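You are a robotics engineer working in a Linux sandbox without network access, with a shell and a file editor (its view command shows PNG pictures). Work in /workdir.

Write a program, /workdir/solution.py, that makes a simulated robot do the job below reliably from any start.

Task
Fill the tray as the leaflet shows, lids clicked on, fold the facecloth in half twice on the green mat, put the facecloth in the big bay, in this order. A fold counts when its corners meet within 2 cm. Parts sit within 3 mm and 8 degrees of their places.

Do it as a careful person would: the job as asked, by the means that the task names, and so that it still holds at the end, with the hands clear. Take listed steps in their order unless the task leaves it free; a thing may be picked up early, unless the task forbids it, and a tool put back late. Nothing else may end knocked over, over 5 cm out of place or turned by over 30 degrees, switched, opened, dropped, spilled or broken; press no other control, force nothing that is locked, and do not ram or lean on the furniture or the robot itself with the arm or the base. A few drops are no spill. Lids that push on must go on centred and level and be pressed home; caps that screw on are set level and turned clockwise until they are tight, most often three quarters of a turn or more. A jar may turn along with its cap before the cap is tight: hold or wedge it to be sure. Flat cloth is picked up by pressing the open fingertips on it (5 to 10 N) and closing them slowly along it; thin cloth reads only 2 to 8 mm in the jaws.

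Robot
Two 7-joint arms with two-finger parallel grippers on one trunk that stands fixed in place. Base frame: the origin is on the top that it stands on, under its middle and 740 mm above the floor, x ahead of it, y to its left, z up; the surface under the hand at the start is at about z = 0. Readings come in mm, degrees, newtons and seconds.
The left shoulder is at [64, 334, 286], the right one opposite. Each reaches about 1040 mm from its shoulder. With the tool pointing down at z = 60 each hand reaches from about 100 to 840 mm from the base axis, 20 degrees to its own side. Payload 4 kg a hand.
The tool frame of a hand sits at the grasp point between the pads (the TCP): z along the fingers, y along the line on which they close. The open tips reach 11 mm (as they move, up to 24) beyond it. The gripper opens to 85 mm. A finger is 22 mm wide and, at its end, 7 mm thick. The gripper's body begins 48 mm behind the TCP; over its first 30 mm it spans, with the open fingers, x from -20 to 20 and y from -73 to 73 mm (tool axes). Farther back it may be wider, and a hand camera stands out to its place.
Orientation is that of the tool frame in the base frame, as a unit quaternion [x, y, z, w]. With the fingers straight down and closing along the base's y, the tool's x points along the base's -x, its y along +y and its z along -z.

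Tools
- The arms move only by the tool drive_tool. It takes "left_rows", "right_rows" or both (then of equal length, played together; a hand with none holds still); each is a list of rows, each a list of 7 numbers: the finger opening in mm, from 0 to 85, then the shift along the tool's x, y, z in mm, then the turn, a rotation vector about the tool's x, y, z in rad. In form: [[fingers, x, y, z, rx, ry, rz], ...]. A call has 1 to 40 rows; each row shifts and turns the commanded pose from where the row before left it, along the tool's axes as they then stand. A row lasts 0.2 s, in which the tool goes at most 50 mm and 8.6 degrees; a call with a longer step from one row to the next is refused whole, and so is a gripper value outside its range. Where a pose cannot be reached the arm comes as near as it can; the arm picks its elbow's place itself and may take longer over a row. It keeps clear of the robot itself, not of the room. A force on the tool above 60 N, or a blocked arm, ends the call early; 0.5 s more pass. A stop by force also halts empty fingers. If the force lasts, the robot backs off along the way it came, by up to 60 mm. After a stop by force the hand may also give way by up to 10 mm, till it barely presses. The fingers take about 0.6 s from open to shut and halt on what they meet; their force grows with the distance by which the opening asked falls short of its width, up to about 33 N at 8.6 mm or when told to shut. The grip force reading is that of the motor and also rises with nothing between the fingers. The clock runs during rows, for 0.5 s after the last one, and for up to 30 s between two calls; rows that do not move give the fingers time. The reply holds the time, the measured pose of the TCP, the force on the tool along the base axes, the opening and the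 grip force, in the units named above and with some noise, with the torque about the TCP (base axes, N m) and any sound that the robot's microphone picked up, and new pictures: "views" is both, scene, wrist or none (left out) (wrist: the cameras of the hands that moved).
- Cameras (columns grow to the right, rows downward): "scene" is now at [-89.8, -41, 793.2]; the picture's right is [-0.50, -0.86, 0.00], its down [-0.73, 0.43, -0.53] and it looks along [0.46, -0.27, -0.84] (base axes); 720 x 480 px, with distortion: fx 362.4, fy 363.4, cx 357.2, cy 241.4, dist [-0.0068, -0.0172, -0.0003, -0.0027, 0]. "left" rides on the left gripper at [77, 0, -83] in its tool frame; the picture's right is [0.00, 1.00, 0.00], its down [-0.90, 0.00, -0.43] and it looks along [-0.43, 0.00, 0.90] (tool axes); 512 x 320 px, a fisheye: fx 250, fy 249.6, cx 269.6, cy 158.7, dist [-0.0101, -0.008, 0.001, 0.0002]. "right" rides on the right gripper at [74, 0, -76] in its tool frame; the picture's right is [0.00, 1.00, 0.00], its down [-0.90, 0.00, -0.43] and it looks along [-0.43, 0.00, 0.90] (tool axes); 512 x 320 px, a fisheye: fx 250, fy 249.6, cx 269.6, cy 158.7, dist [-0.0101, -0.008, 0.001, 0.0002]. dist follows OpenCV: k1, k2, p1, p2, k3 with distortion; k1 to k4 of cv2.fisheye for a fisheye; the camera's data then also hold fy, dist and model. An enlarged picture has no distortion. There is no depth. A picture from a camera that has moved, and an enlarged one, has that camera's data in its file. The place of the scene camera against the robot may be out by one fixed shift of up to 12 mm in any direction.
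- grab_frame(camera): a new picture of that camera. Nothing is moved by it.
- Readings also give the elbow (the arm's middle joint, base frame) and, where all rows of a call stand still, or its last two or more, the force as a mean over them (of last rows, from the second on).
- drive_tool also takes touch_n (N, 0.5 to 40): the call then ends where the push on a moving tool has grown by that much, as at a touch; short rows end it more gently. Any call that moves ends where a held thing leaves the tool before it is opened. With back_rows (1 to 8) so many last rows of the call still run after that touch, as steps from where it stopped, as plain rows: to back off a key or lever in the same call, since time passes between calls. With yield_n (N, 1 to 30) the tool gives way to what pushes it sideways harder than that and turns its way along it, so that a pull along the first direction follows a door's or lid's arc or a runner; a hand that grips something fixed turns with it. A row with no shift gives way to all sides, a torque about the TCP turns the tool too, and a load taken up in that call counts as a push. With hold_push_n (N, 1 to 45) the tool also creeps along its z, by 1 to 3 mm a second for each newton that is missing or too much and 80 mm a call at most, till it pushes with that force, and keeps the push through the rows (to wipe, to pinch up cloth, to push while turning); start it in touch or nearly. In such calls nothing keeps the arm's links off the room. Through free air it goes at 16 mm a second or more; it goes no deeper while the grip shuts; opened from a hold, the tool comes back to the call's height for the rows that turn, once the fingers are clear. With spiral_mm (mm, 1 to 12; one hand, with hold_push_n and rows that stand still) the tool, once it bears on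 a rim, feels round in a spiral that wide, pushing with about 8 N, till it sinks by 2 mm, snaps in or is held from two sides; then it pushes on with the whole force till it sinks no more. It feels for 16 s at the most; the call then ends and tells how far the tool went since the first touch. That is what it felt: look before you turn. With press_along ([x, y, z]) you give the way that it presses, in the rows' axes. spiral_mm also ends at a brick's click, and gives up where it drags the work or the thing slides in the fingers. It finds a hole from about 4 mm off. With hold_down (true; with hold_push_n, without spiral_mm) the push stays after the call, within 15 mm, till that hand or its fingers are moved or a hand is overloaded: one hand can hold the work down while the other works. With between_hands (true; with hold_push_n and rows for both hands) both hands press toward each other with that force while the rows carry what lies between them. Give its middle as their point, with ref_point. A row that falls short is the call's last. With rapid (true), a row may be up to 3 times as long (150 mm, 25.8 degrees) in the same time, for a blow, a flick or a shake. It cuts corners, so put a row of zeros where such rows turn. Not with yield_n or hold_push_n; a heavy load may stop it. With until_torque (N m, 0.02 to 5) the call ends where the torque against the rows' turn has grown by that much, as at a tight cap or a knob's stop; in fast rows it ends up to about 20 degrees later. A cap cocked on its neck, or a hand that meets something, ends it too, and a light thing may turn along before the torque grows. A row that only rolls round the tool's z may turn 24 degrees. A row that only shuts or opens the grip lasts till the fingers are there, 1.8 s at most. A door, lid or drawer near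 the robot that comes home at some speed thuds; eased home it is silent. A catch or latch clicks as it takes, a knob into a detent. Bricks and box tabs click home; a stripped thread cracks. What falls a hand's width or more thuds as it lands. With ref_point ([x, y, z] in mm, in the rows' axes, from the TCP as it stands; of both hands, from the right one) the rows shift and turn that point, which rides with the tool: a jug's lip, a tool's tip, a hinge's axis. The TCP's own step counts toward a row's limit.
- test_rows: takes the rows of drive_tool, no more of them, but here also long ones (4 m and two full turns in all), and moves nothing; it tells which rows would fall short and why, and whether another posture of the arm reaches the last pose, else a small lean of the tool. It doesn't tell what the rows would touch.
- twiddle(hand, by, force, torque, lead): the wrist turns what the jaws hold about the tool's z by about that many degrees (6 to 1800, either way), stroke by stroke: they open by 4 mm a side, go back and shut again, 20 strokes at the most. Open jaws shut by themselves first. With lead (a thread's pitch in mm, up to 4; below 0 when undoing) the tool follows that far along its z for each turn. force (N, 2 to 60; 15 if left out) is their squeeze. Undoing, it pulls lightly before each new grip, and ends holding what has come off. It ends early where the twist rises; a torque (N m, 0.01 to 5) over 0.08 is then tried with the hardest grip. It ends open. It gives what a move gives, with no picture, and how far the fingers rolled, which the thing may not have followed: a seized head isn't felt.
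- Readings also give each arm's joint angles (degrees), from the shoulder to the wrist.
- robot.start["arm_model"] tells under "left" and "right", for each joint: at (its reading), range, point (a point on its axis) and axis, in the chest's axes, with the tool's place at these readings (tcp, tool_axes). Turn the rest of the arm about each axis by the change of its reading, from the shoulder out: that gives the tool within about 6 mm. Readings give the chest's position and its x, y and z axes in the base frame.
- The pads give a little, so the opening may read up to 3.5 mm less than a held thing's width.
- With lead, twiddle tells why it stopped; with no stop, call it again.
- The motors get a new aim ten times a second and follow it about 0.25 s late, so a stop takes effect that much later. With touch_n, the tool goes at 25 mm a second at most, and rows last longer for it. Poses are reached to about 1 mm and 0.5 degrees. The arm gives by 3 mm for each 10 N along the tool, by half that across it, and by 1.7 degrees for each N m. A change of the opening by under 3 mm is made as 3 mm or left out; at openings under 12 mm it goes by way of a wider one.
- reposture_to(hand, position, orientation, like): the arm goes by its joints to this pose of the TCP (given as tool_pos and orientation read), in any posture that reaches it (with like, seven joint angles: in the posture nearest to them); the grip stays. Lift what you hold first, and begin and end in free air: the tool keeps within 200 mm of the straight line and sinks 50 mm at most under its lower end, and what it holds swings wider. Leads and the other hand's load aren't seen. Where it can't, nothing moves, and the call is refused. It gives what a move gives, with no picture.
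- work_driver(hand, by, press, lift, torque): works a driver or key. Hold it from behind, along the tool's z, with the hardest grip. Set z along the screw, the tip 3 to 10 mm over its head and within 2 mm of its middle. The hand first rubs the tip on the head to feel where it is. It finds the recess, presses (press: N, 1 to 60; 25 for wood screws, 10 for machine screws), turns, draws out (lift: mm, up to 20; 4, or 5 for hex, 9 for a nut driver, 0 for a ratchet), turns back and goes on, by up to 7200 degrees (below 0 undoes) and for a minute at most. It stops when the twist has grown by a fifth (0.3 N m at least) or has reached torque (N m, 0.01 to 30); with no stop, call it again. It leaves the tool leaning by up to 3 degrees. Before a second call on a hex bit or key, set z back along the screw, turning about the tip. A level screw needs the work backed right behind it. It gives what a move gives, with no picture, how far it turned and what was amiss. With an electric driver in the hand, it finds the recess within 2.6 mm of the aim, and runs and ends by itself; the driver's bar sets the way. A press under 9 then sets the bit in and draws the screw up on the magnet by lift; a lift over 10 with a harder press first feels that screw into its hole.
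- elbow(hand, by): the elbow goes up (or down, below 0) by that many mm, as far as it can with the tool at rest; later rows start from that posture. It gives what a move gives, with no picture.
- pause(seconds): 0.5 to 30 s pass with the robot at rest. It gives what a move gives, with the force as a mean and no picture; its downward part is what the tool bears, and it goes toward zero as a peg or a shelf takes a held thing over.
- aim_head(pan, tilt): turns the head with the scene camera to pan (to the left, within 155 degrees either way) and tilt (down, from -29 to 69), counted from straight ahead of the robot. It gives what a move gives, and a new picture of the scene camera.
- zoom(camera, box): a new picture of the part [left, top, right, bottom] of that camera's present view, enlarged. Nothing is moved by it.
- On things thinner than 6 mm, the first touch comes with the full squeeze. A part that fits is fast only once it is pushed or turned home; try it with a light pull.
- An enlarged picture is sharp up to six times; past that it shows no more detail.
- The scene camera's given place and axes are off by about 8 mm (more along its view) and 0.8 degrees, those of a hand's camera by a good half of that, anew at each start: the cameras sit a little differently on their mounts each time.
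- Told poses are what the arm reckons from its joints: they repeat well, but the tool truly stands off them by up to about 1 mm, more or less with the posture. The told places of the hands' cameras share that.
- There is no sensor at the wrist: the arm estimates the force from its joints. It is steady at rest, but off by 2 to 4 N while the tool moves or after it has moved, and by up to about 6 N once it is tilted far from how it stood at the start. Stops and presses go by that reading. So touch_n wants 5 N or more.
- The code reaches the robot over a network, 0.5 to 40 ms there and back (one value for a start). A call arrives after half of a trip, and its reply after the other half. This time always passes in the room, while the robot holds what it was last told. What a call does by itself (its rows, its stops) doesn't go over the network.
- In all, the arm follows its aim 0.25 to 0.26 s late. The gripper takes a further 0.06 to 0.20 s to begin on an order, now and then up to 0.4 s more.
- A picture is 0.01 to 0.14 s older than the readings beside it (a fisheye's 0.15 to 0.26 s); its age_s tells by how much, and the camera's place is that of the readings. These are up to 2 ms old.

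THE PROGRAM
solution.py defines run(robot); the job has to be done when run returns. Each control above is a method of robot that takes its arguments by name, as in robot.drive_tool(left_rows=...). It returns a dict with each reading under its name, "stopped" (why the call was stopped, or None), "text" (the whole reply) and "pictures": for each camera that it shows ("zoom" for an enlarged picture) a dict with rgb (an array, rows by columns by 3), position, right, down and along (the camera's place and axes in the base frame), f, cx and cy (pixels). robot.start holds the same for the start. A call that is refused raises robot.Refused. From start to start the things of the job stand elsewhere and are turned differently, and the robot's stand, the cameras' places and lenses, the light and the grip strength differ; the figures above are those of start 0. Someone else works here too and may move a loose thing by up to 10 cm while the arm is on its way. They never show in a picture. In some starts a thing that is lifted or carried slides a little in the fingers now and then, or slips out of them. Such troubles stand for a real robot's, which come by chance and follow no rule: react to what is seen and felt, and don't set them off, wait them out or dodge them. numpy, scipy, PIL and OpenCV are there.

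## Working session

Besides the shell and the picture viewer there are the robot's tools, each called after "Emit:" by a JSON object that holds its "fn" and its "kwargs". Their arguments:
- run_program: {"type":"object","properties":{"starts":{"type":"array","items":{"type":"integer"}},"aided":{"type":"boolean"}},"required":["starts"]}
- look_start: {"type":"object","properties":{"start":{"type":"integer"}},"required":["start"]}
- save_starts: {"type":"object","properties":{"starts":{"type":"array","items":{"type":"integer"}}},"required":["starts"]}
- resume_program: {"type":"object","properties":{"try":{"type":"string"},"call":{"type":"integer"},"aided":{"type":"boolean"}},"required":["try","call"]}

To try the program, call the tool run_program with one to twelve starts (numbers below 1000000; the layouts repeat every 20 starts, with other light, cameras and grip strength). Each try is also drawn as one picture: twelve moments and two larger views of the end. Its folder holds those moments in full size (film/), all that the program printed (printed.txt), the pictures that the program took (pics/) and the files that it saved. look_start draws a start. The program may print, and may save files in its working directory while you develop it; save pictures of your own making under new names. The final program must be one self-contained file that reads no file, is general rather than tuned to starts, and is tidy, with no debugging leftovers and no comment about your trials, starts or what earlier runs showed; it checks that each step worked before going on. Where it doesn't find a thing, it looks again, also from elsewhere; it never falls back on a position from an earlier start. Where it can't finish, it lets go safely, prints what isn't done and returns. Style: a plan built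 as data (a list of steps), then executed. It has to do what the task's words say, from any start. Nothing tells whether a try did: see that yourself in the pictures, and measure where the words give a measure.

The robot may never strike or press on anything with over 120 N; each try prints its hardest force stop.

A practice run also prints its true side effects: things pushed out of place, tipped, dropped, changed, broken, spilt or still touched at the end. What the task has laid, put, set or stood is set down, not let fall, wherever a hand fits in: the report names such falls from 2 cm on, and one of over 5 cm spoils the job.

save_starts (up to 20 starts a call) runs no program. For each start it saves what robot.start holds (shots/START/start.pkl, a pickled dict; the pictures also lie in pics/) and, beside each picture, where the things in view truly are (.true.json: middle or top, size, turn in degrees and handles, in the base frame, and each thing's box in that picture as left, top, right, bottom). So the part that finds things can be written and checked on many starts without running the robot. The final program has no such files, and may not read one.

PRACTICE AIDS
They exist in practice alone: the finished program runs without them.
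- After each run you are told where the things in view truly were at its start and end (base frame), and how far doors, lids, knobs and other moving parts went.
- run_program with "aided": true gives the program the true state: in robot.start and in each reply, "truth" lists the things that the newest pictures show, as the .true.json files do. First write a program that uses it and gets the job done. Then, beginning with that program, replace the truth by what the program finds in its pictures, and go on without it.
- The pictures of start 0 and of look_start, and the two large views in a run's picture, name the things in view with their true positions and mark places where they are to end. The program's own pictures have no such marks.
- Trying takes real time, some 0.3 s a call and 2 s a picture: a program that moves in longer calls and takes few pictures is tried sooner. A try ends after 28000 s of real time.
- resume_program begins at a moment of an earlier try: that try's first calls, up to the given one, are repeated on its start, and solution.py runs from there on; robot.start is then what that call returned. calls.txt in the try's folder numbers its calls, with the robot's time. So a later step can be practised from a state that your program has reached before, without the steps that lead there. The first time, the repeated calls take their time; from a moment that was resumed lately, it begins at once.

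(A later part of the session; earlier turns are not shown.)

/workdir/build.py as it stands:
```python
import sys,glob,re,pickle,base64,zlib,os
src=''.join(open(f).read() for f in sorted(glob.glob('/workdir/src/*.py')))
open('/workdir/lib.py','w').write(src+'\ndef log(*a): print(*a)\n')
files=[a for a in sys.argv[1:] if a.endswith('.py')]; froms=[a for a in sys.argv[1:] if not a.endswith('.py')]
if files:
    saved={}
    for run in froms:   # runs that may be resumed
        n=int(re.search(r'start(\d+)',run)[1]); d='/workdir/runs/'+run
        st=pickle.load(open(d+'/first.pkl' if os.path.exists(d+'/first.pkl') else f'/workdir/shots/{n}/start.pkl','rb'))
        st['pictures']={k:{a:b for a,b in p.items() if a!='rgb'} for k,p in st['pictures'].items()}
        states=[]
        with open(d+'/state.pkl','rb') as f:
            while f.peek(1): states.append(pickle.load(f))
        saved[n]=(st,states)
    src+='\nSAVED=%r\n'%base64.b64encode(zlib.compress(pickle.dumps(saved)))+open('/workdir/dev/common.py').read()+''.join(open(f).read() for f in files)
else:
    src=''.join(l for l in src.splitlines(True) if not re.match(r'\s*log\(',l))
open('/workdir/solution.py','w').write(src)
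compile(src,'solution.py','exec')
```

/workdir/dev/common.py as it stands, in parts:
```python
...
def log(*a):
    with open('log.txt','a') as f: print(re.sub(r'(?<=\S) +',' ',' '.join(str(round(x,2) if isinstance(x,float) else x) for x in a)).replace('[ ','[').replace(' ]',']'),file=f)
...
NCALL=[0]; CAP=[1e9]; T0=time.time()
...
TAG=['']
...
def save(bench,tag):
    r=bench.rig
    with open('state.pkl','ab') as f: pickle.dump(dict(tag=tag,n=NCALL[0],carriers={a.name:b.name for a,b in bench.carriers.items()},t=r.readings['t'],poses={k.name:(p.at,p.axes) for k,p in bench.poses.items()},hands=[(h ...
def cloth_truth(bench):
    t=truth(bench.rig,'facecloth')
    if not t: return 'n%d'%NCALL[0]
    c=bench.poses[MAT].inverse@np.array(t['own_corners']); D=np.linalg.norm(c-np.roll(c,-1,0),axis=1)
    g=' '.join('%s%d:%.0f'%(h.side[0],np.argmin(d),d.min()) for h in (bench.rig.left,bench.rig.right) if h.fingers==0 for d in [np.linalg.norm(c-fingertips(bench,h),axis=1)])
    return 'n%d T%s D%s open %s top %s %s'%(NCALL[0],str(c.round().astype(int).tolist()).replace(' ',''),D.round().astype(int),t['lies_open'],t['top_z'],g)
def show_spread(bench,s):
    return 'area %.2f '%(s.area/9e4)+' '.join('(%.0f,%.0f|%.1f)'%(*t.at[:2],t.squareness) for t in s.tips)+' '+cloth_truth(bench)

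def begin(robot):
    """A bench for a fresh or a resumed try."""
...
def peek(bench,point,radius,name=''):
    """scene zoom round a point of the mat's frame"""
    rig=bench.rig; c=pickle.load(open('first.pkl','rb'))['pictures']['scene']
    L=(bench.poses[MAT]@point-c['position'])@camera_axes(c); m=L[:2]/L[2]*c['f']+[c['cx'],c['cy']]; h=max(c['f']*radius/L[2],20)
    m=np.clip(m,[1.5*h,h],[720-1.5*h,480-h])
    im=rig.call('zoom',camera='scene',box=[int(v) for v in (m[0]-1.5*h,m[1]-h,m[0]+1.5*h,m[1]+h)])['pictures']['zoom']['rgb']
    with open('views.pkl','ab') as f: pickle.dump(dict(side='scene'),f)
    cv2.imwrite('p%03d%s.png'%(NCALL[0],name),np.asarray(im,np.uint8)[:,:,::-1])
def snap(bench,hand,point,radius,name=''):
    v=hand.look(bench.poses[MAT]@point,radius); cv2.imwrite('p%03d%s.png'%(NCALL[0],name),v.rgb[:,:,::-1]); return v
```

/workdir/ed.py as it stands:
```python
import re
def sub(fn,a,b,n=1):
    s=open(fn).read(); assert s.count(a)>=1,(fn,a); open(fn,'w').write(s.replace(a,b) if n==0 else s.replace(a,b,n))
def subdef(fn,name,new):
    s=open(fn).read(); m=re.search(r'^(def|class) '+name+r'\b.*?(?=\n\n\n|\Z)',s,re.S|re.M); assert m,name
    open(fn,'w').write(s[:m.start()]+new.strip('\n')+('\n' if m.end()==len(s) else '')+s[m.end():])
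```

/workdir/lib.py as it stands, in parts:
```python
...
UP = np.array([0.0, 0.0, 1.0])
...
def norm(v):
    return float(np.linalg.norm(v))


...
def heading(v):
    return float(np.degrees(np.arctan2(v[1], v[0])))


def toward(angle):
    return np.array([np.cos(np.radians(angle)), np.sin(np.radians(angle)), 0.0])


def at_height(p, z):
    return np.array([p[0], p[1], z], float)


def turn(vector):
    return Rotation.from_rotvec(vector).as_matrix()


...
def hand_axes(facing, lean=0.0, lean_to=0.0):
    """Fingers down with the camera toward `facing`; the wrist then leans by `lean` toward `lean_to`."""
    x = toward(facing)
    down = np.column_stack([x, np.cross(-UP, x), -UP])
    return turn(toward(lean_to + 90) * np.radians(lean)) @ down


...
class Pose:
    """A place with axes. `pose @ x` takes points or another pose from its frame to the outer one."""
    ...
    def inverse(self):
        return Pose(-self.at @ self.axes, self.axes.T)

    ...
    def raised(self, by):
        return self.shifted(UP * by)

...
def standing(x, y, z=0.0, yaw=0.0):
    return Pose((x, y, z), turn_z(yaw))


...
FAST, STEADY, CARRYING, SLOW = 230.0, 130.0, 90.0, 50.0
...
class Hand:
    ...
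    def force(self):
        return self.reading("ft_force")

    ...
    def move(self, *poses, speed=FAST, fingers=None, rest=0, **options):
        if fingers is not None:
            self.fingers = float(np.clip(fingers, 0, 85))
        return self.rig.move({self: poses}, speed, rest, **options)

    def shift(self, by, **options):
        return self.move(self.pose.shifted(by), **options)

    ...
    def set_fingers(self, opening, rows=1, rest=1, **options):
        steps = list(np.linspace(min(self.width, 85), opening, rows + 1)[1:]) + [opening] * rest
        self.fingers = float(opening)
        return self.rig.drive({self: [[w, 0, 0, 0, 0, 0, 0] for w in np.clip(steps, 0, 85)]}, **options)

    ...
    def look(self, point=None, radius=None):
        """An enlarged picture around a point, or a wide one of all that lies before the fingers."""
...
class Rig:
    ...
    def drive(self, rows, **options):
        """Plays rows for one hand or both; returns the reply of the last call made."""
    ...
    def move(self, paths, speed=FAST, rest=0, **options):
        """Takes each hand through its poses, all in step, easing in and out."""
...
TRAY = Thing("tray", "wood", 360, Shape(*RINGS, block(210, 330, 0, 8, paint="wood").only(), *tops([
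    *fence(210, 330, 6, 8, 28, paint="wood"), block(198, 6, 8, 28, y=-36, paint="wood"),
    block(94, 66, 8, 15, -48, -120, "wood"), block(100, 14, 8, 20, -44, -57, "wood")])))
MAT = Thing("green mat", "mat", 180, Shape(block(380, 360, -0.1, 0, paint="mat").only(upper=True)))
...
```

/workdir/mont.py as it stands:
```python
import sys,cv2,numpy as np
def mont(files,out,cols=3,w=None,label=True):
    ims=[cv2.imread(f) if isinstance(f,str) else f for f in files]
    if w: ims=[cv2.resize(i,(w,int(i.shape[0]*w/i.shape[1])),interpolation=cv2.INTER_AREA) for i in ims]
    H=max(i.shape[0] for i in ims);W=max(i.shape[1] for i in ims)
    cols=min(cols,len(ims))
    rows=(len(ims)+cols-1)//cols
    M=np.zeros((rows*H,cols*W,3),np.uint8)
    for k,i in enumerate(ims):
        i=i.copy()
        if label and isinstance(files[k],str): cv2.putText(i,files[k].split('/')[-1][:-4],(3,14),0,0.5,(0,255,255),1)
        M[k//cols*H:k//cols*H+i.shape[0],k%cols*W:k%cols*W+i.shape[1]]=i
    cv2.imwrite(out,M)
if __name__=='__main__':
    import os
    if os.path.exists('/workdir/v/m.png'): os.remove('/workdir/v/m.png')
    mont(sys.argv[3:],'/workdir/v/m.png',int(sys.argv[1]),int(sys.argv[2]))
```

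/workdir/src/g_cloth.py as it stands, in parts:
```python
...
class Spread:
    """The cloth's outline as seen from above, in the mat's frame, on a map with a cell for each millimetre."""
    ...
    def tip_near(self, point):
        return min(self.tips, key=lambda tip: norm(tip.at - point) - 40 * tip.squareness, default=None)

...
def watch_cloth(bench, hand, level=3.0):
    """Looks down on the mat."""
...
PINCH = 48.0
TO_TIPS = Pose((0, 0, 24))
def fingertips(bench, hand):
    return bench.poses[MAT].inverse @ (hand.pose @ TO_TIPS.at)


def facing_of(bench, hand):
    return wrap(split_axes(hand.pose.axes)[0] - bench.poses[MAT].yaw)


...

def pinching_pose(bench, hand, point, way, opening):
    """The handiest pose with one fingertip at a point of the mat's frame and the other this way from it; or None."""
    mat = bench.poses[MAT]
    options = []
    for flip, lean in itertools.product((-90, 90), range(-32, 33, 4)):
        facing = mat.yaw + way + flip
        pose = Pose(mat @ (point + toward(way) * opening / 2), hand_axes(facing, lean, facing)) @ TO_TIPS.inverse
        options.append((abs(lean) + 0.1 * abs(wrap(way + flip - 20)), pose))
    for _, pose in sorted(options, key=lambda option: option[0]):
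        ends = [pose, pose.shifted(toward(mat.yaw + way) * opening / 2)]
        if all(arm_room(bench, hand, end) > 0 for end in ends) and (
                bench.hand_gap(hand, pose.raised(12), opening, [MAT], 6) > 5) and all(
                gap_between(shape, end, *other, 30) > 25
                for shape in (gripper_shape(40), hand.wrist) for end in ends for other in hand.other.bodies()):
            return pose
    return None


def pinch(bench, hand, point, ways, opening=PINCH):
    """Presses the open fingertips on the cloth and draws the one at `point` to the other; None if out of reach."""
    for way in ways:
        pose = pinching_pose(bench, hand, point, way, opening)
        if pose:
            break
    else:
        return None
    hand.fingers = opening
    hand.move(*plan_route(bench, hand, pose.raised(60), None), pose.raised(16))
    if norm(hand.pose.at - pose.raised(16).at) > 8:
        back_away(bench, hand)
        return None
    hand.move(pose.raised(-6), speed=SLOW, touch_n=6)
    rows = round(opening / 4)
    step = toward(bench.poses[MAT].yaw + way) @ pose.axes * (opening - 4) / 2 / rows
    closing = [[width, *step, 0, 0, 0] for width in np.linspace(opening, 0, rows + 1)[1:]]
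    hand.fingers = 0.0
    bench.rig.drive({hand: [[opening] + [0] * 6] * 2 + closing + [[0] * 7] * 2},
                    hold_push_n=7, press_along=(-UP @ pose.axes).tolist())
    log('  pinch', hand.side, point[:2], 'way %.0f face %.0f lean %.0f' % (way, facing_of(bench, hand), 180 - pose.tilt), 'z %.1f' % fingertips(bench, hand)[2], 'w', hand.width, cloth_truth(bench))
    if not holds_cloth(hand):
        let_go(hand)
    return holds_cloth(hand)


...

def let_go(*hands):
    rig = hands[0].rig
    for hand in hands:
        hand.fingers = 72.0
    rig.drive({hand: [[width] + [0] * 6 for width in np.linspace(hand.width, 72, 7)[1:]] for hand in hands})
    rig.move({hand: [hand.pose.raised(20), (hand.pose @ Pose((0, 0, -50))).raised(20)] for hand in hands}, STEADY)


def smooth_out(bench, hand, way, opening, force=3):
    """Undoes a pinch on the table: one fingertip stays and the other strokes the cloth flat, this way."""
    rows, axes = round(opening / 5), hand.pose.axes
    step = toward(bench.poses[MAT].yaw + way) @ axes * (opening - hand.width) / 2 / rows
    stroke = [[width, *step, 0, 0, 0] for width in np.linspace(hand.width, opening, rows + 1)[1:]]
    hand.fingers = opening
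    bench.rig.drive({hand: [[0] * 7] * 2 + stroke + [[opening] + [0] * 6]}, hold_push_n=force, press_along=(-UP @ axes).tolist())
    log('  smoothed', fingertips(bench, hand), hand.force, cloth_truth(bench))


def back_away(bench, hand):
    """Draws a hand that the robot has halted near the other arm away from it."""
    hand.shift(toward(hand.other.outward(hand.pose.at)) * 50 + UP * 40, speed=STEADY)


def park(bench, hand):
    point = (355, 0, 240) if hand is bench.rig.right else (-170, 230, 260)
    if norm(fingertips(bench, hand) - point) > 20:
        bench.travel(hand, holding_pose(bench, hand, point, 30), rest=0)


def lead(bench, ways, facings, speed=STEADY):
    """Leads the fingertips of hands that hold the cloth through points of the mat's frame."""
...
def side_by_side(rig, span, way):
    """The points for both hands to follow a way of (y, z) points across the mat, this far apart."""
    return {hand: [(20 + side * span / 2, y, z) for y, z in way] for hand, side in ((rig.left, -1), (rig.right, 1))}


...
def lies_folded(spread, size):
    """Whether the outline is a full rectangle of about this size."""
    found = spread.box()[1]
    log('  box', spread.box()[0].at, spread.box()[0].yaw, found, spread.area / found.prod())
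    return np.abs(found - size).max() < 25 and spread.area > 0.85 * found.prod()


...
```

View /workdir/v/m.png

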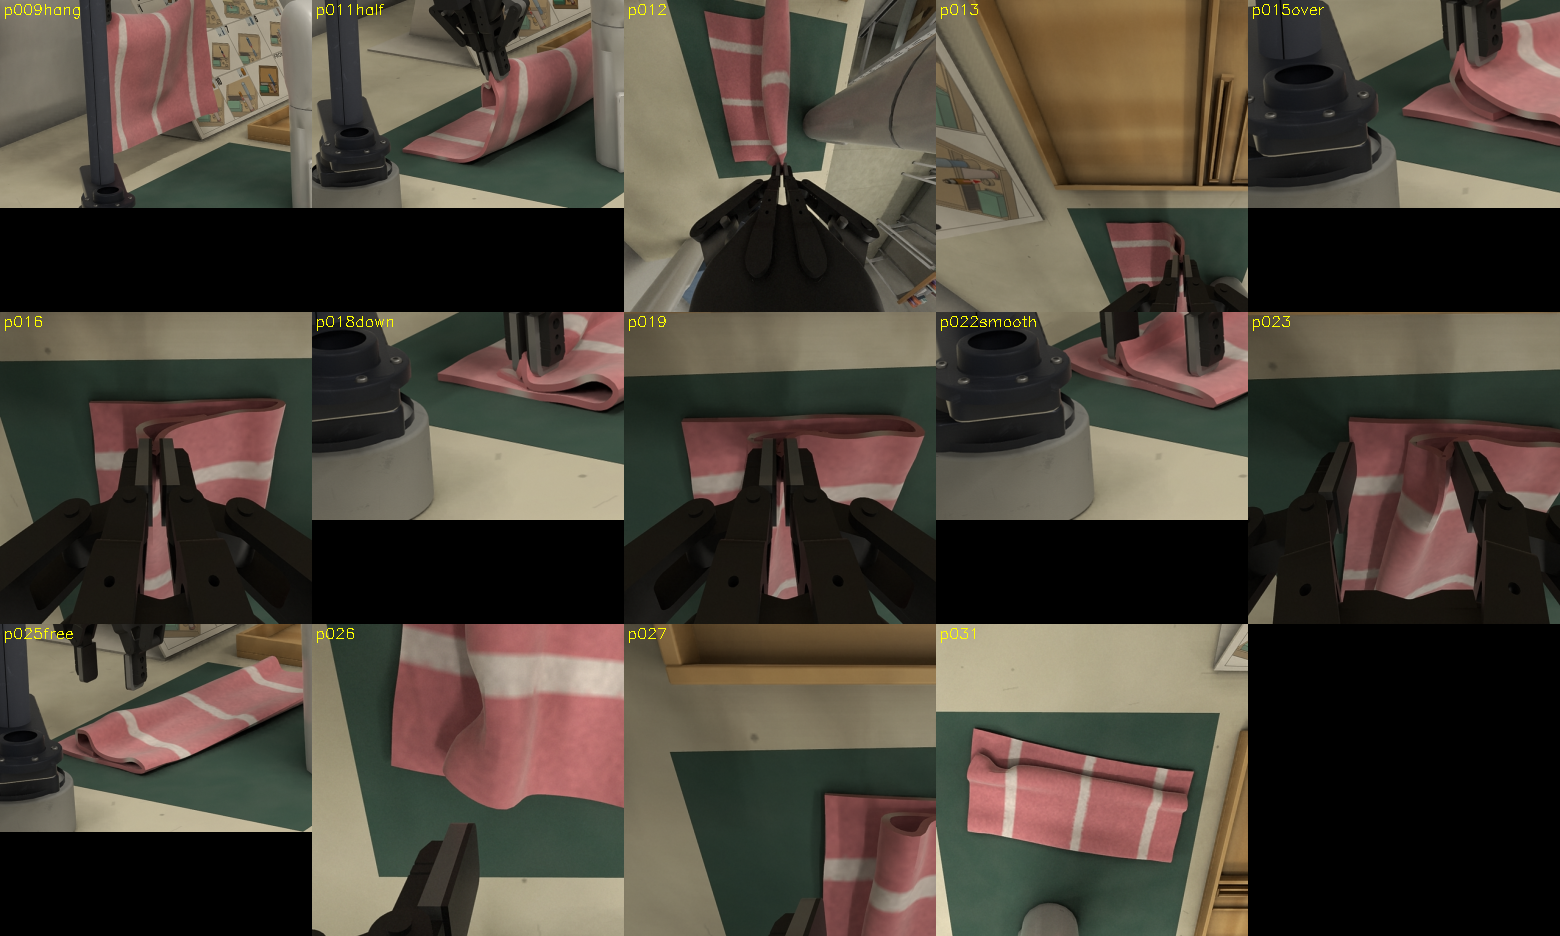

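```bash
cd /workdir
python3 - <<'E'
from ed import *
f='src/g_cloth.py'
subdef(f,'smooth_out','')
s=open(f).read().replace('\n\n\n\n\n\n','\n\n\n'); open(f,'w').write(s)
sub(f,'def pinching_pose(bench, hand, point, way, opening):','def pinching_pose(bench, hand, point, way, opening, slant=0):')
sub(f,'''        pose = Pose(mat @ (point + toward(way) * opening / 2), hand_axes(facing, lean, facing)) @ TO_TIPS.inverse
''','''        axes = turn(toward(mat.yaw + way - 90) * np.radians(slant)) @ hand_axes(facing, lean, facing)
        pose = Pose(mat @ (point + toward(way) * opening / 2), axes) @ TO_TIPS.inverse
''')
sub(f,'ways, opening=PINCH):','ways, opening=PINCH, slant=0):')
sub(f,'pinching_pose(bench, hand, point, way, opening)\n','pinching_pose(bench, hand, point, way, opening, slant)\n')
E
cat > dev/e9.py <<'E'
def take_hem(bench):
    rig=bench.rig; hands=L,R=rig.left,rig.right
    corners=Spread(bench,[L.look()]).hem(); log('corners',[c.at for c in corners],cloth_truth(bench))
    for hand, corner, side in zip(hands, corners, (-1, 1)):
        way = heading(corner.inward) + side * 45
        pinch(bench, hand, corner.at + toward(way) * 14 + toward(way - side * 90) * 16, [way, way - side * 20],44)
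    ways=side_by_side(rig,span,[(150,310),(195,300),(195,270)])
    lead(bench,{h:[at_height(fingertips(bench,h),150),*w] for h,w in ways.items()},(0,0),170)
span=297-34
def fold1(bench):
    rig=bench.rig; hands=L,R=rig.left,rig.right
    lead(bench,side_by_side(rig,span,[(100,190),(10,105)]),(0,0),CARRYING)
    ends=[]
    for hand,side in zip(hands,(-1,1)):
        expected=np.array([20+side*150,155,0])
        spread=Spread(bench,[hand.look(bench.poses[MAT]@(expected-[side*25,25,0]),120)]); log('  half',show_spread(bench,spread))
        ends.append(spread.tip_near(expected))
    hem=standing(*(ends[0].at+ends[1].at)/2,heading(ends[1].at-ends[0].at)); log('hem',hem.at,hem.yaw,NCALL)
    def go(way): lead(bench,{hand:hem@[(side*span/2,y,z) for y,z in way] for hand,side in zip(hands,(-1,1))},[hem.yaw]*2,CARRYING)
    go([(-90,80),(-12,44)]); peek(bench,fingertips(bench,L),50,'over'); snap(bench,R,fingertips(bench,R),70)
    go([(-42,12)]); snap(bench,R,fingertips(bench,R),70)
    let_go(*hands); log('free',cloth_truth(bench))
    peek(bench,(20,80,20),110,'free')
    park(bench,R); spread=watch_cloth(bench,L,6); lies_folded(spread,(300,150)); snap(bench,L,(20,80,0),190)
    return spread
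def fold2(bench,spread):
    rig=bench.rig; hands=L,R=rig.left,rig.right
    box,size=spread.box(); park(bench,L)
    pinch(bench,R,box@[-4+30,8,0],[box.yaw+180],60); f=facing_of(bench,R); peek(bench,box@[0,0,30],110,'pinch')
    lead(bench,{R:box@[(-10,8,90),(-40,8,165),(-70,8,150)]},[f],CARRYING); peek(bench,box@[-70,0,80],110,'drape')
    lead(bench,{R:box@[(-10,8,115),(50,8,65),(105,8,14)]},[f],CARRYING); peek(bench,box@[50,0,30],90,'laid')
    let_go(R); log('free',cloth_truth(bench)); peek(bench,box@[50,0,30],90,'free')
    park(bench,R); spread=watch_cloth(bench,L,10); lies_folded(spread,(150,150)); snap(bench,L,box@(50,0,0),120)
    return spread
def stow(bench,spread):
    rig=bench.rig; hands=L,R=rig.left,rig.right
    box,size=spread.box(); park(bench,L)
    pinch(bench,R,box@[size[0]/2+8,8,0],[box.yaw+180],46,12); f=facing_of(bench,R); peek(bench,box@[30,0,30],90,'pinch'); snap(bench,R,fingertips(bench,R),70)
    bay=bench.poses[MAT].inverse@bench.poses[TRAY]@standing(0,63,8)
    lead(bench,{R:box@[(30,8,70),(0,8,175)]},[f],CARRYING); peek(bench,box@[0,0,100],110,'hang')
    lead(bench,{R:bay@[(-90,8,175),(-55,8,140),(-20,8,90),(45,8,14)]},[90],CARRYING); snap(bench,R,bay.at,120)
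    R.set_fingers(40,rows=4); R.shift(UP*150); log('free',cloth_truth(bench)); snap(bench,R,bay.at,130)
def run(robot):
    bench=begin(robot); rig=bench.rig; hands=L,R=rig.left,rig.right
    TAG[0]='first_fold'
    try:
        take_hem(bench); lead(bench,side_by_side(rig,span,[(100,180),(-10,70)]),(0,0)); let_go(*hands); park(bench,R); watch_cloth(bench,L); save(bench,'hem')
        take_hem(bench)
        stow(bench,fold2(bench,fold1(bench)))
    except Exception: log(traceback.format_exc()[-400:])
    log('END',NCALL,bench.rig.readings['t'],time.time()-T0)
E
python3 build.py dev/e9.py 017_start2; python3 lint.py
```

```text
UNDEFINED RELEASE in fold_hem_over
UNDEFINED ACROSS in second_fold
UNDEFINED RELEASE in second_fold
UNDEFINED STOW in stow_cloth
```

Emit:
{"fn": "resume_program", "kwargs": {"try": "017_start2", "call": 73, "aided": true}}

```text
start 2: the program ran to its end; ended at 333 s after 66 calls; force stops 0; side effects: none; picture: runs/019_start2/film.png
truly, at the start (base frame, mm): soap case middle [435.0, -702.0, 10.0], turned -146.0 degrees; soap bar middle [595.0, -874.0, 12.0], turned -51.0 degrees; pocket comb middle [631.0, -599.0, 25.0], turned 48.0 degrees; toothbrush middle [572.0, -666.0, 68.0], turned -42.0 degrees; toothpaste tube middle [609.0, -502.0, 45.0], turned -21.0 degrees; balm stick middle [707.0, -724.0, 26.0], turned 53.0 degrees; soap case lid middle [552.0, -564.0, 11.0], turned -145.0 degrees; toothbrush cap middle [698.0, -651.0, 32.0], turned 70.0 degrees; balm cap middle [490.0, -610.0, 11.0], turned 170.0 degrees; facecloth middle [112.0, -214.0, 21.0], its own corners [[109.0, -142.0, 18.0], [152.0, -211.0, 2.0], [170.0, -147.0, 3.0], [-18.0, -282.0, 5.0]], 24% lying open; green mat top [173.0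, -251.0, 0.0], turned -45.0 degrees; big bay top [444.0, -440.0, 8.0], turned -45.0 degrees; tray middle [400.0, -484.0, 17.0], turned -45.0 degrees; wash set leaflet middle [668.0, -296.0, 133.0], turned -46.0 degrees; brush holder middle [613.0, -619.0, 15.0], turned -42.0 degrees
truly, at the end (base frame, mm): soap case middle [435.0, -702.0, 10.0], turned -146.0 degrees; soap bar middle [595.0, -874.0, 12.0], turned -51.0 degrees; pocket comb middle [631.0, -599.0, 25.0], turned 48.0 degrees; toothbrush middle [572.0, -666.0, 68.0], turned -42.0 degrees; toothpaste tube middle [609.0, -502.0, 45.0], turned -21.0 degrees; balm stick middle [707.0, -724.0, 26.0], turned 53.0 degrees; soap case lid middle [552.0, -564.0, 11.0], turned -145.0 degrees; toothbrush cap middle [698.0, -651.0, 32.0], turned 70.0 degrees; balm cap middle [490.0, -610.0, 11.0], turned 170.0 degrees; facecloth middle [453.0, -436.0, 25.0], its own corners [[442.0, -345.0, 16.0], [457.0, -397.0, 13.0], [435.0, -353.0, 11.0], [429.0, -349.0, 16.0]], 25% lying open; green mat top [173.0, -251.0, 0.0], turned -45.0 degrees; big bay top [444.0, -440.0, 8.0], turned -45.0 degrees; tray middle [400.0, -484.0, 17.0], turned -45.0 degrees; wash set leaflet middle [668.0, -296.0, 133.0], turned -46.0 degrees; brush holder middle [613.0, -619.0, 15.0], turned -42.0 degrees
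```

```bash
cd /workdir; cat runs/019_start2/log.txt | cut -c1-230; python3 mont.py 5 312 runs/019_start2/p[0-9]*.png
```

```text
RESUMED find_mat 75.4 198.9 /workdir/runs/019_start2
corners [array([-145.1, 120.3, 0.]), array([159.5, 122.8, 0.])] n1 T[[-108,-50,9],[110,-140,14],[150,92,3],[-138,89,3]] D[236 236 288 142] open 0.7 top 53.0 
  pinch left [-127.1 109.] way -81 face 9 lean 0 z 5.4 w 7.7 n4 T[[-112,-44,9],[111,-140,14],[149,93,3],[-131,68,13]] D[243 237 281 113] open 0.66 top 53.0 l3:14
  pinch right [142.1 110.6] way -96 face -6 lean 12 z 6.4 w 7.3 n7 T[[-113,-45,9],[129,-135,4],[141,70,10],[-131,68,13]] D[258 206 272 114] open 0.64 top 39.0 l3:14 r2:5
  led (6.8, 0) (7.3, 2) n8 T[[-129,182,58],[165,163,58],[153,194,273],[-123,196,275]] D[295 218 276 218] open 0.13 top 285.0 l3:13 r2:5
  led (6.8, 1) (7.3, 0) n9 T[[-132,102,3],[165,102,3],[154,-9,74],[-126,-11,74]] D[298 133 280 133] open 0.52 top 87.0 l3:13 r2:5
  see area 0.60 (-137,-46|0.8) (-134,131|0.9) (173,134|0.6) (172,-46|0.9) n14 T[[-133,102,3],[165,102,3],[167,-15,9],[-128,-20,9]] D[298 118 295 123] open 0.59 top 30.0 
corners [array([-134.2, 131.5, 0.]), array([172.7, 134.1, 0.])] n15 T[[-133,102,3],[165,102,3],[167,-15,9],[-128,-20,9]] D[298 118 295 123] open 0.59 top 30.0 
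  pinch left [-117.9 117.9] way -89 face 1 lean 0 z 5.9 w 4.4 n18 T[[-132,77,1],[161,105,3],[167,-14,9],[-129,-14,9]] D[295 119 296 92] open 0.55 top 30.0 l0:17
  pinch right [155.8 121.2] way -94 face -4 lean 8 z 5.3 w 6.4 n21 T[[-132,78,2],[152,82,10],[167,-6,9],[-129,-16,9]] D[284 90 296 94] open 0.5 top 30.0 l0:16 r1:5
  led (4.4, 1) (6.4, 2) n22 T[[-130,204,229],[148,194,272],[172,170,59],[-121,171,46]] D[282 216 293 186] open 0.15 top 281.0 l0:45 r1:5
  led (4.4, 1) (6.4, 2) n23 T[[-129,15,63],[152,10,110],[177,140,3],[-118,155,3]] D[285 170 296 153] open 0.54 top 118.0 l0:45 r1:5
  half area 0.26 (-127,32|0.5) (-116,157|1.0) (54,148|0.6) n24 T[[-129,15,63],[152,10,109],[177,140,3],[-118,155,3]] D[285 170 296 153] open 0.54 top 118.0 l0:45 r1:4
  half area 0.14 (36,150|0.0) (177,141|0.9) (169,31|0.4) n25 T[[-129,15,63],[151,9,109],[177,140,3],[-118,155,3]] D[285 170 296 153] open 0.54 top 118.0 l0:45 r1:5
hem [30.3 149. 0.] -3.03 [25]
  led (4.4, 0) (6.4, 0) n26 T[[-120,133,10],[158,129,48],[177,140,3],[-118,155,3]] D[281 50 296 23] open 0.4 top 57.0 l0:40 r1:5
  led (4.4, 1) (6.8, 2) n29 T[[-120,128,5],[158,102,19],[177,137,3],[-118,151,3]] D[279 44 296 24] open 0.39 top 38.0 l0:24 r1:5
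free n32 T[[-120,158,9],[163,111,31],[178,134,3],[-113,183,3]] D[287 39 296 26] open 0.41 top 45.0 
  see area 0.39 (-134,73|1.0) (-115,185|0.7) (177,134|0.1) (171,24|0.9) n36 T[[-120,158,9],[163,111,31],[178,134,3],[-113,183,3]] D[287 39 296 26] open 0.41 top 45.0 
  box [27.9 106. 0.] -9.46 [309.9 126.6] 0.9
  pinch right [54.9 109.6] way 171 face 80 lean 8 z 8.8 w 9.2 n41 T[[-119,156,10],[108,114,31],[126,139,3],[-113,181,3]] D[232 41 242 26] open 0.33 top 44.0 r1:112
  led (9.2, 2) n43 T[[-59,172,27],[-25,151,32],[-44,169,23],[-53,160,17]] D[41 28 14 17] open 0.11 top 176.0 r1:120
  led (9.2, 1) n45 T[[17,152,9],[58,135,4],[25,147,3],[14,143,5]] D[45 35 11 10] open 0.23 top 45.0 r1:85
free n48 T[[-9,148,10],[34,136,4],[-1,144,3],[-11,139,5]] D[45 36 12 11] open 0.25 top 46.0 
  see area 0.25 (-17,36|0.9) (-4,173|0.5) (59,179|0.0) (155,152|0.7) (141,24|0.8) n52 T[[-9,148,10],[34,136,4],[-1,144,3],[-11,139,5]] D[45 36 12 11] open 0.25 top 46.0 
  box [70. 102.9 0.] -3.33 [165.7 149.] 0.89
  pinch right [161.1 105.6] way 177 face 87 lean 12 z 15.8 w 10.8 n57 T[[-10,148,10],[32,136,4],[-1,145,3],[-12,140,5]] D[44 35 12 9] open 0.23 top 42.0 r1:92
  led (9.9, 2) n60 T[[52,157,41],[80,134,67],[66,156,30],[60,153,30]] D[45 45 7 15] open 0.1 top 196.0 r1:109
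  led (9.9, 4) n62 T[[257,122,14],[302,95,12],[257,112,11],[251,109,16]] D[53 48 8 14] open 0.22 top 56.0 r1:73
free n65 T[[256,122,16],[303,96,13],[257,112,11],[250,110,16]] D[54 49 9 14] open 0.25 top 62.0 
END [66] 333.1 406.21
```

View /workdir/v/m.png

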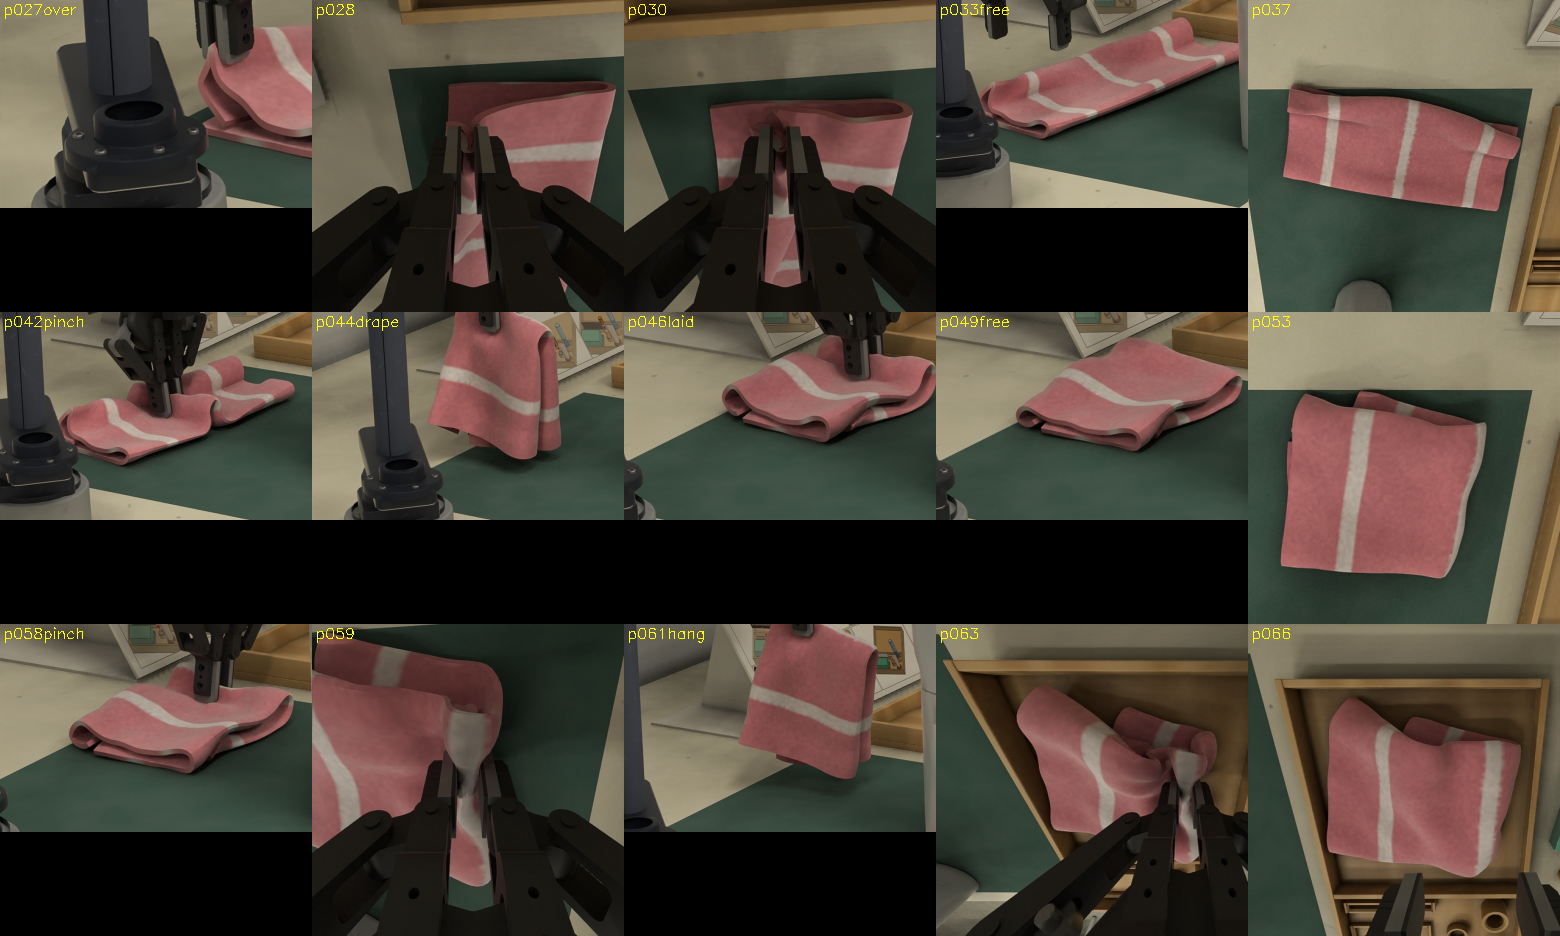

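```bash
cd /workdir
grep -h "pinch" runs/017*/log.txt | sed 's/.* z \([0-9.-]*\) w \([0-9.]*\).*/\1 \2/' | awk '$2<5 && $1<9' | sort -n | tr '\n' ';'
python3 - <<'E'
from ed import *
f='src/g_cloth.py'
subdef(f,'let_go','''def let_go(*hands):
    """Opens the fingers only a little while they are low, so that they drag nothing."""
    rig = hands[0].rig
    rig.drive({hand: [[width] + [0] * 6 for width in (16, 24, 24)] for hand in hands})
    for height, opening in ((20, 24.0), (50, 60.0)):
        for hand in hands:
            hand.fingers = opening
        rig.move({hand: [hand.pose.raised(height)] for hand in hands}, CARRYING)
''')
sub(f,"    rows = round(opening / 4)\n","    log('  touch', fingertips(bench, hand)[2], hand.force[2])\n    rows = round(opening / 4)\n")
f='dev/e9.py'
sub(f,'''    ways=side_by_side(rig,span,[(150,310),(195,300),(195,270)])
''','''    global span; span=norm(fingertips(bench,L)-fingertips(bench,R))+2; log('span',span)
    ways=side_by_side(rig,span,[(150,310),(200,300),(200,262)])
''')
sub(f,"[(100,190),(10,105)]),(0,0),CARRYING)","[(110,210),(0,105)]),(0,0),180)")
sub(f,"[(100,180),(-10,70)]),(0,0))","[(80,190),(-10,90)]),(0,0),180)")
sub(f,"        stow(bench,fold2(bench,fold1(bench)))","        fold1(bench); save(bench,'fold1')")
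sub(f,"go([(-90,80),(-12,44)]); peek(bench,fingertips(bench,L),50,'over');","go([(-90,80),(-15,40)]); peek(bench,fingertips(bench,R),90,'over');")
sub(f,"go([(-42,12)])","go([(-40,14)])")
E
python3 build.py dev/e9.py 017_start2
```

```text
3.0 4.5;3.1 3.8;3.3 4.8;3.7 4.0;3.9 4.0;4.1 4.0;4.2 3.3;4.2 3.9;4.2 4.0;4.3 4.5;4.4 4.4;4.6 4.6;4.8 3.4;4.8 4.9;5.3 4.0;5.3 4.8;5.5 4.4;5.5 4.4;5.6 3.8;5.7 4.9;5.8 4.0;5.9 3.5;6.3 3.1;7.0 4.8;7.4 3.4;7.6 4.8;
```

Emit:
{"fn": "resume_program", "kwargs": {"try": "017_start2", "call": 73, "aided": true}}

```text
start 2: the program ran to its end; ended at 275 s after 39 calls; force stops 0; side effects: none; picture: runs/020_start2/film.png
truly, at the start (base frame, mm): soap case middle [435.0, -702.0, 10.0], turned -146.0 degrees; soap bar middle [595.0, -874.0, 12.0], turned -51.0 degrees; pocket comb middle [631.0, -599.0, 25.0], turned 48.0 degrees; toothbrush middle [572.0, -666.0, 68.0], turned -42.0 degrees; toothpaste tube middle [609.0, -502.0, 45.0], turned -21.0 degrees; balm stick middle [707.0, -724.0, 26.0], turned 53.0 degrees; soap case lid middle [552.0, -564.0, 11.0], turned -145.0 degrees; toothbrush cap middle [698.0, -651.0, 32.0], turned 70.0 degrees; balm cap middle [490.0, -610.0, 11.0], turned 170.0 degrees; facecloth middle [112.0, -214.0, 21.0], its own corners [[109.0, -142.0, 18.0], [152.0, -211.0, 2.0], [170.0, -147.0, 3.0], [-18.0, -282.0, 5.0]], 24% lying open; green mat top [173.0, -251.0, 0.0], turned -45.0 degrees; big bay top [444.0, -440.0, 8.0], turned -45.0 degrees; tray middle [400.0, -484.0, 17.0], turned -45.0 degrees; wash set leaflet middle [668.0, -296.0, 133.0], turned -46.0 degrees; brush holder middle [613.0, -619.0, 15.0], turned -42.0 degrees
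truly, at the end (base frame, mm): soap case middle [435.0, -702.0, 10.0], turned -146.0 degrees; soap bar middle [595.0, -874.0, 12.0], turned -51.0 degrees; pocket comb middle [631.0, -599.0, 25.0], turned 48.0 degrees; toothbrush middle [572.0, -666.0, 68.0], turned -42.0 degrees; toothpaste tube middle [609.0, -502.0, 45.0], turned -21.0 degrees; balm stick middle [707.0, -724.0, 26.0], turned 53.0 degrees; soap case lid middle [552.0, -564.0, 11.0], turned -145.0 degrees; toothbrush cap middle [698.0, -651.0, 32.0], turned 70.0 degrees; balm cap middle [490.0, -610.0, 11.0], turned 170.0 degrees; facecloth middle [269.0, -182.0, 9.0], its own corners [[196.0, -46.0, 15.0], [408.0, -249.0, 8.0], [415.0, -248.0, 3.0], [206.0, -37.0, 3.0]], 46% lying open; green mat top [173.0, -251.0, 0.0], turned -45.0 degrees; big bay top [444.0, -440.0, 8.0], turned -45.0 degrees; tray middle [400.0, -484.0, 17.0], turned -45.0 degrees; brush holder middle [613.0, -619.0, 15.0], turned -42.0 degrees; wash set leaflet middle [668.0, -296.0, 133.0], turned -46.0 degrees
```

```bash
cd /workdir; cat runs/020_start2/log.txt | cut -c1-230; python3 mont.py 5 312 runs/020_start2/p[0-9]*.png
```

```text
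RESUMED find_mat 75.4 198.9 /workdir/runs/020_start2
corners [array([-144.9, 120.3, 0.]), array([159.5, 122.7, 0.])] n1 T[[-108,-50,9],[110,-140,14],[150,92,3],[-138,89,3]] D[236 236 288 142] open 0.7 top 53.0 
  touch 3.5 3.2
  pinch left [-127.4 108.2] way -84 face 7 lean 0 z 6.2 w 10.3 n4 T[[-112,-46,9],[111,-140,14],[148,94,3],[-129,68,13]] D[242 237 279 115] open 0.66 top 53.0 l3:11
  touch 4.13 4.0
  pinch right [142.1 110.6] way -96 face -6 lean 12 z 6.0 w 6.8 n7 T[[-112,-46,9],[126,-135,9],[142,69,11],[-128,68,14]] D[254 205 270 115] open 0.63 top 47.0 l3:10 r2:6
span 260.9
  led (9.7, 1) (6.8, 2) n8 T[[-130,191,50],[164,177,48],[153,200,265],[-118,201,267]] D[294 218 271 218] open 0.13 top 273.0 l3:10 r2:6
  led (9.7, 1) (6.8, 0) n9 T[[-129,114,3],[169,106,3],[153,-10,95],[-119,-10,96]] D[298 149 272 155] open 0.49 top 105.0 l3:9 r2:7
  see area 0.58 (-129,-55|0.9) (-128,113|1.0) (171,110|0.8) (188,-6|0.0) (174,-73|0.8) n15 T[[-129,111,3],[170,107,3],[180,-15,7],[-116,-21,10]] D[299 122 296 133] open 0.6 top 26.0 
corners [array([-128.8, 113.2, 0.]), array([171.4, 109.8, 0.])] n16 T[[-129,111,3],[170,107,3],[180,-15,7],[-116,-21,10]] D[299 122 296 133] open 0.6 top 26.0 
  touch 1.7 3.4
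  pinch left [-113.2 98.8] way -91 face -1 lean 0 z 4.2 w 4.4 n19 T[[-129,71,2],[163,110,3],[180,-14,7],[-117,-17,11]] D[295 125 296 90] open 0.54 top 25.0 l0:20
  touch 2.83 4.9
  pinch right [155. 96.1] way -91 face -1 lean 8 z 5.5 w 4.4 n22 T[[-128,72,2],[163,72,2],[180,-11,7],[-116,-18,11]] D[291 85 296 91] open 0.5 top 25.0 l0:21 r1:19
span 270.01
  led (4.0, 0) (4.4, 3) n23 T[[-131,205,246],[165,207,244],[164,167,9],[-128,184,12]] D[296 238 293 235] open 0.13 top 274.0 l0:23 r1:19
  led (4.0, 0) (4.4, 1) n24 T[[-130,5,88],[165,6,91],[168,180,3],[-129,174,3]] D[296 195 297 190] open 0.66 top 118.0 l0:23 r1:19
  half area 0.66 (-143,-21|0.2) (-129,176|0.9) (142,184|0.4) (149,-37|0.5) n25 T[[-130,5,88],[165,6,91],[168,180,3],[-129,174,3]] D[296 195 297 190] open 0.66 top 118.0 l0:23 r1:19
  half area 0.21 (5,182|0.2) (168,185|0.7) (163,28|0.5) n26 T[[-130,5,89],[165,6,90],[168,180,3],[-129,174,3]] D[296 195 297 190] open 0.66 top 118.0 l0:22 r1:20
hem [19.3 180.5 0.] 1.85 [26]
  led (4.0, 0) (4.4, 0) n27 T[[-130,164,25],[164,176,25],[167,181,3],[-129,174,3]] D[294 23 296 24] open 0.46 top 53.0 l0:22 r1:19
  led (4.0, 0) (4.4, 0) n30 T[[-129,148,9],[165,158,7],[165,180,3],[-129,174,3]] D[294 22 295 26] open 0.45 top 28.0 l0:20 r1:18
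free n34 T[[-129,159,15],[164,166,8],[168,172,3],[-129,173,3]] D[294 9 297 18] open 0.46 top 42.0 
  see area 0.43 (-130,46|1.0) (-135,144|0.0) (-128,173|0.5) (168,176|0.4) (178,139|0.0) (171,48|0.9) n38 T[[-129,159,15],[164,166,8],[168,172,3],[-129,173,3]] D[294 9 297 18] open 0.46 top 42.0 
  box [22.1 114.2 0.] 0.3 [314. 135.4] 0.92
END [39] 275.0 223.33
```

View /workdir/v/m.png

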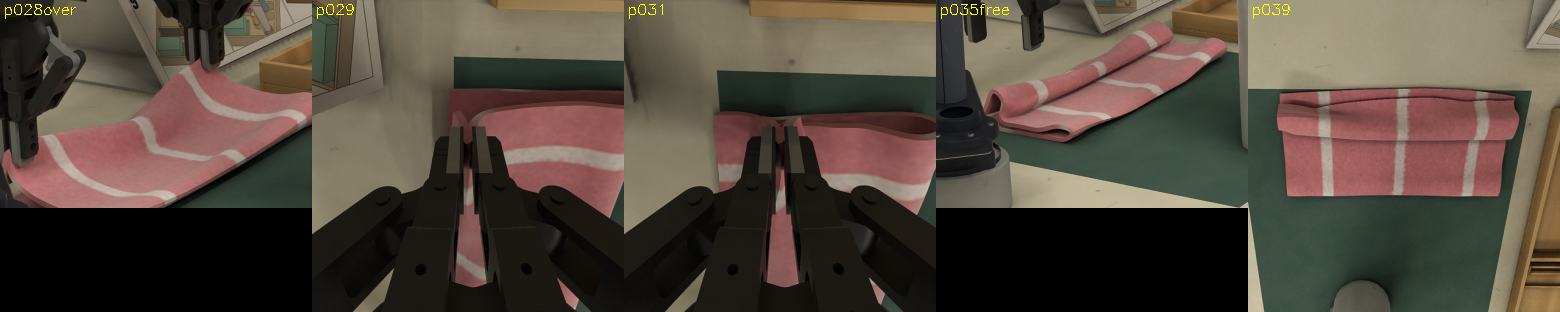

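```bash
cd /workdir && python3 - <<'E'
from ed import *
sub('src/g_cloth.py','''def back_away(''','''def smooth_out(bench, hand, way, opening, force=7):
    """Undoes a pinch on the table: one fingertip stays and the other strokes the cloth flat, this way."""
    rows, axes = round(opening / 5), hand.pose.axes
    step = toward(bench.poses[MAT].yaw + way) @ axes * (opening - hand.width) / 2 / rows
    stroke = [[width, *step, 0, 0, 0] for width in np.linspace(hand.width, opening, rows + 1)[1:]]
    hand.fingers = opening
    bench.rig.drive({hand: [[0] * 7] * 3 + stroke + [[opening] + [0] * 6]}, hold_push_n=force, press_along=(-UP @ axes).tolist())
    log('  smoothed', fingertips(bench, hand), hand.force, cloth_truth(bench))


def back_away(''')
f='dev/e9.py'
sub(f,"[(110,210),(0,105)]","[(100,215),(-10,115)]")
sub(f,"go([(-40,14)])","go([(-35,18),(-56,9)])")
sub(f,"    let_go(*hands); log('free'","""    for h in hands: smooth_out(bench,h,hem.yaw+90,46); snap(bench,h,fingertips(bench,h),70)
    rig.move({h:[h.pose.raised(70)] for h in hands},STEADY); log('free'""")
E
python3 build.py dev/e9.py 017_start2
```

```text
(no output)
```

Emit:
{"fn": "resume_program", "kwargs": {"try": "017_start2", "call": 73, "aided": true}}

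```text
start 2: the program ran to its end; ended at 279 s after 41 calls; force stops 0; side effects: none; picture: runs/021_start2/film.png
truly, at the start (base frame, mm): soap case middle [435.0, -702.0, 10.0], turned -146.0 degrees; soap bar middle [595.0, -874.0, 12.0], turned -51.0 degrees; pocket comb middle [631.0, -599.0, 25.0], turned 48.0 degrees; toothbrush middle [572.0, -666.0, 68.0], turned -42.0 degrees; toothpaste tube middle [609.0, -502.0, 45.0], turned -21.0 degrees; balm stick middle [707.0, -724.0, 26.0], turned 53.0 degrees; soap case lid middle [552.0, -564.0, 11.0], turned -145.0 degrees; toothbrush cap middle [698.0, -651.0, 32.0], turned 70.0 degrees; balm cap middle [490.0, -610.0, 11.0], turned 170.0 degrees; facecloth middle [112.0, -214.0, 21.0], its own corners [[109.0, -142.0, 18.0], [152.0, -211.0, 2.0], [170.0, -147.0, 3.0], [-18.0, -282.0, 5.0]], 24% lying open; green mat top [173.0, -251.0, 0.0], turned -45.0 degrees; big bay top [444.0, -440.0, 8.0], turned -45.0 degrees; tray middle [400.0, -484.0, 17.0], turned -45.0 degrees; wash set leaflet middle [668.0, -296.0, 133.0], turned -46.0 degrees; brush holder middle [613.0, -619.0, 15.0], turned -42.0 degrees
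truly, at the end (base frame, mm): soap case middle [435.0, -702.0, 10.0], turned -146.0 degrees; soap bar middle [595.0, -874.0, 12.0], turned -51.0 degrees; pocket comb middle [631.0, -599.0, 25.0], turned 48.0 degrees; toothbrush middle [572.0, -666.0, 68.0], turned -42.0 degrees; toothpaste tube middle [609.0, -502.0, 45.0], turned -21.0 degrees; balm stick middle [707.0, -724.0, 26.0], turned 53.0 degrees; soap case lid middle [552.0, -564.0, 11.0], turned -145.0 degrees; toothbrush cap middle [698.0, -651.0, 32.0], turned 70.0 degrees; balm cap middle [490.0, -610.0, 11.0], turned 170.0 degrees; facecloth middle [248.0, -193.0, 9.0], its own corners [[192.0, -43.0, 4.0], [391.0, -254.0, 4.0], [389.0, -264.0, 4.0], [183.0, -49.0, 3.0]], 46% lying open; green mat top [173.0, -251.0, 0.0], turned -45.0 degrees; big bay top [444.0, -440.0, 8.0], turned -45.0 degrees; tray middle [400.0, -484.0, 17.0], turned -45.0 degrees; brush holder middle [613.0, -619.0, 15.0], turned -42.0 degrees; wash set leaflet middle [668.0, -296.0, 133.0], turned -46.0 degrees
```

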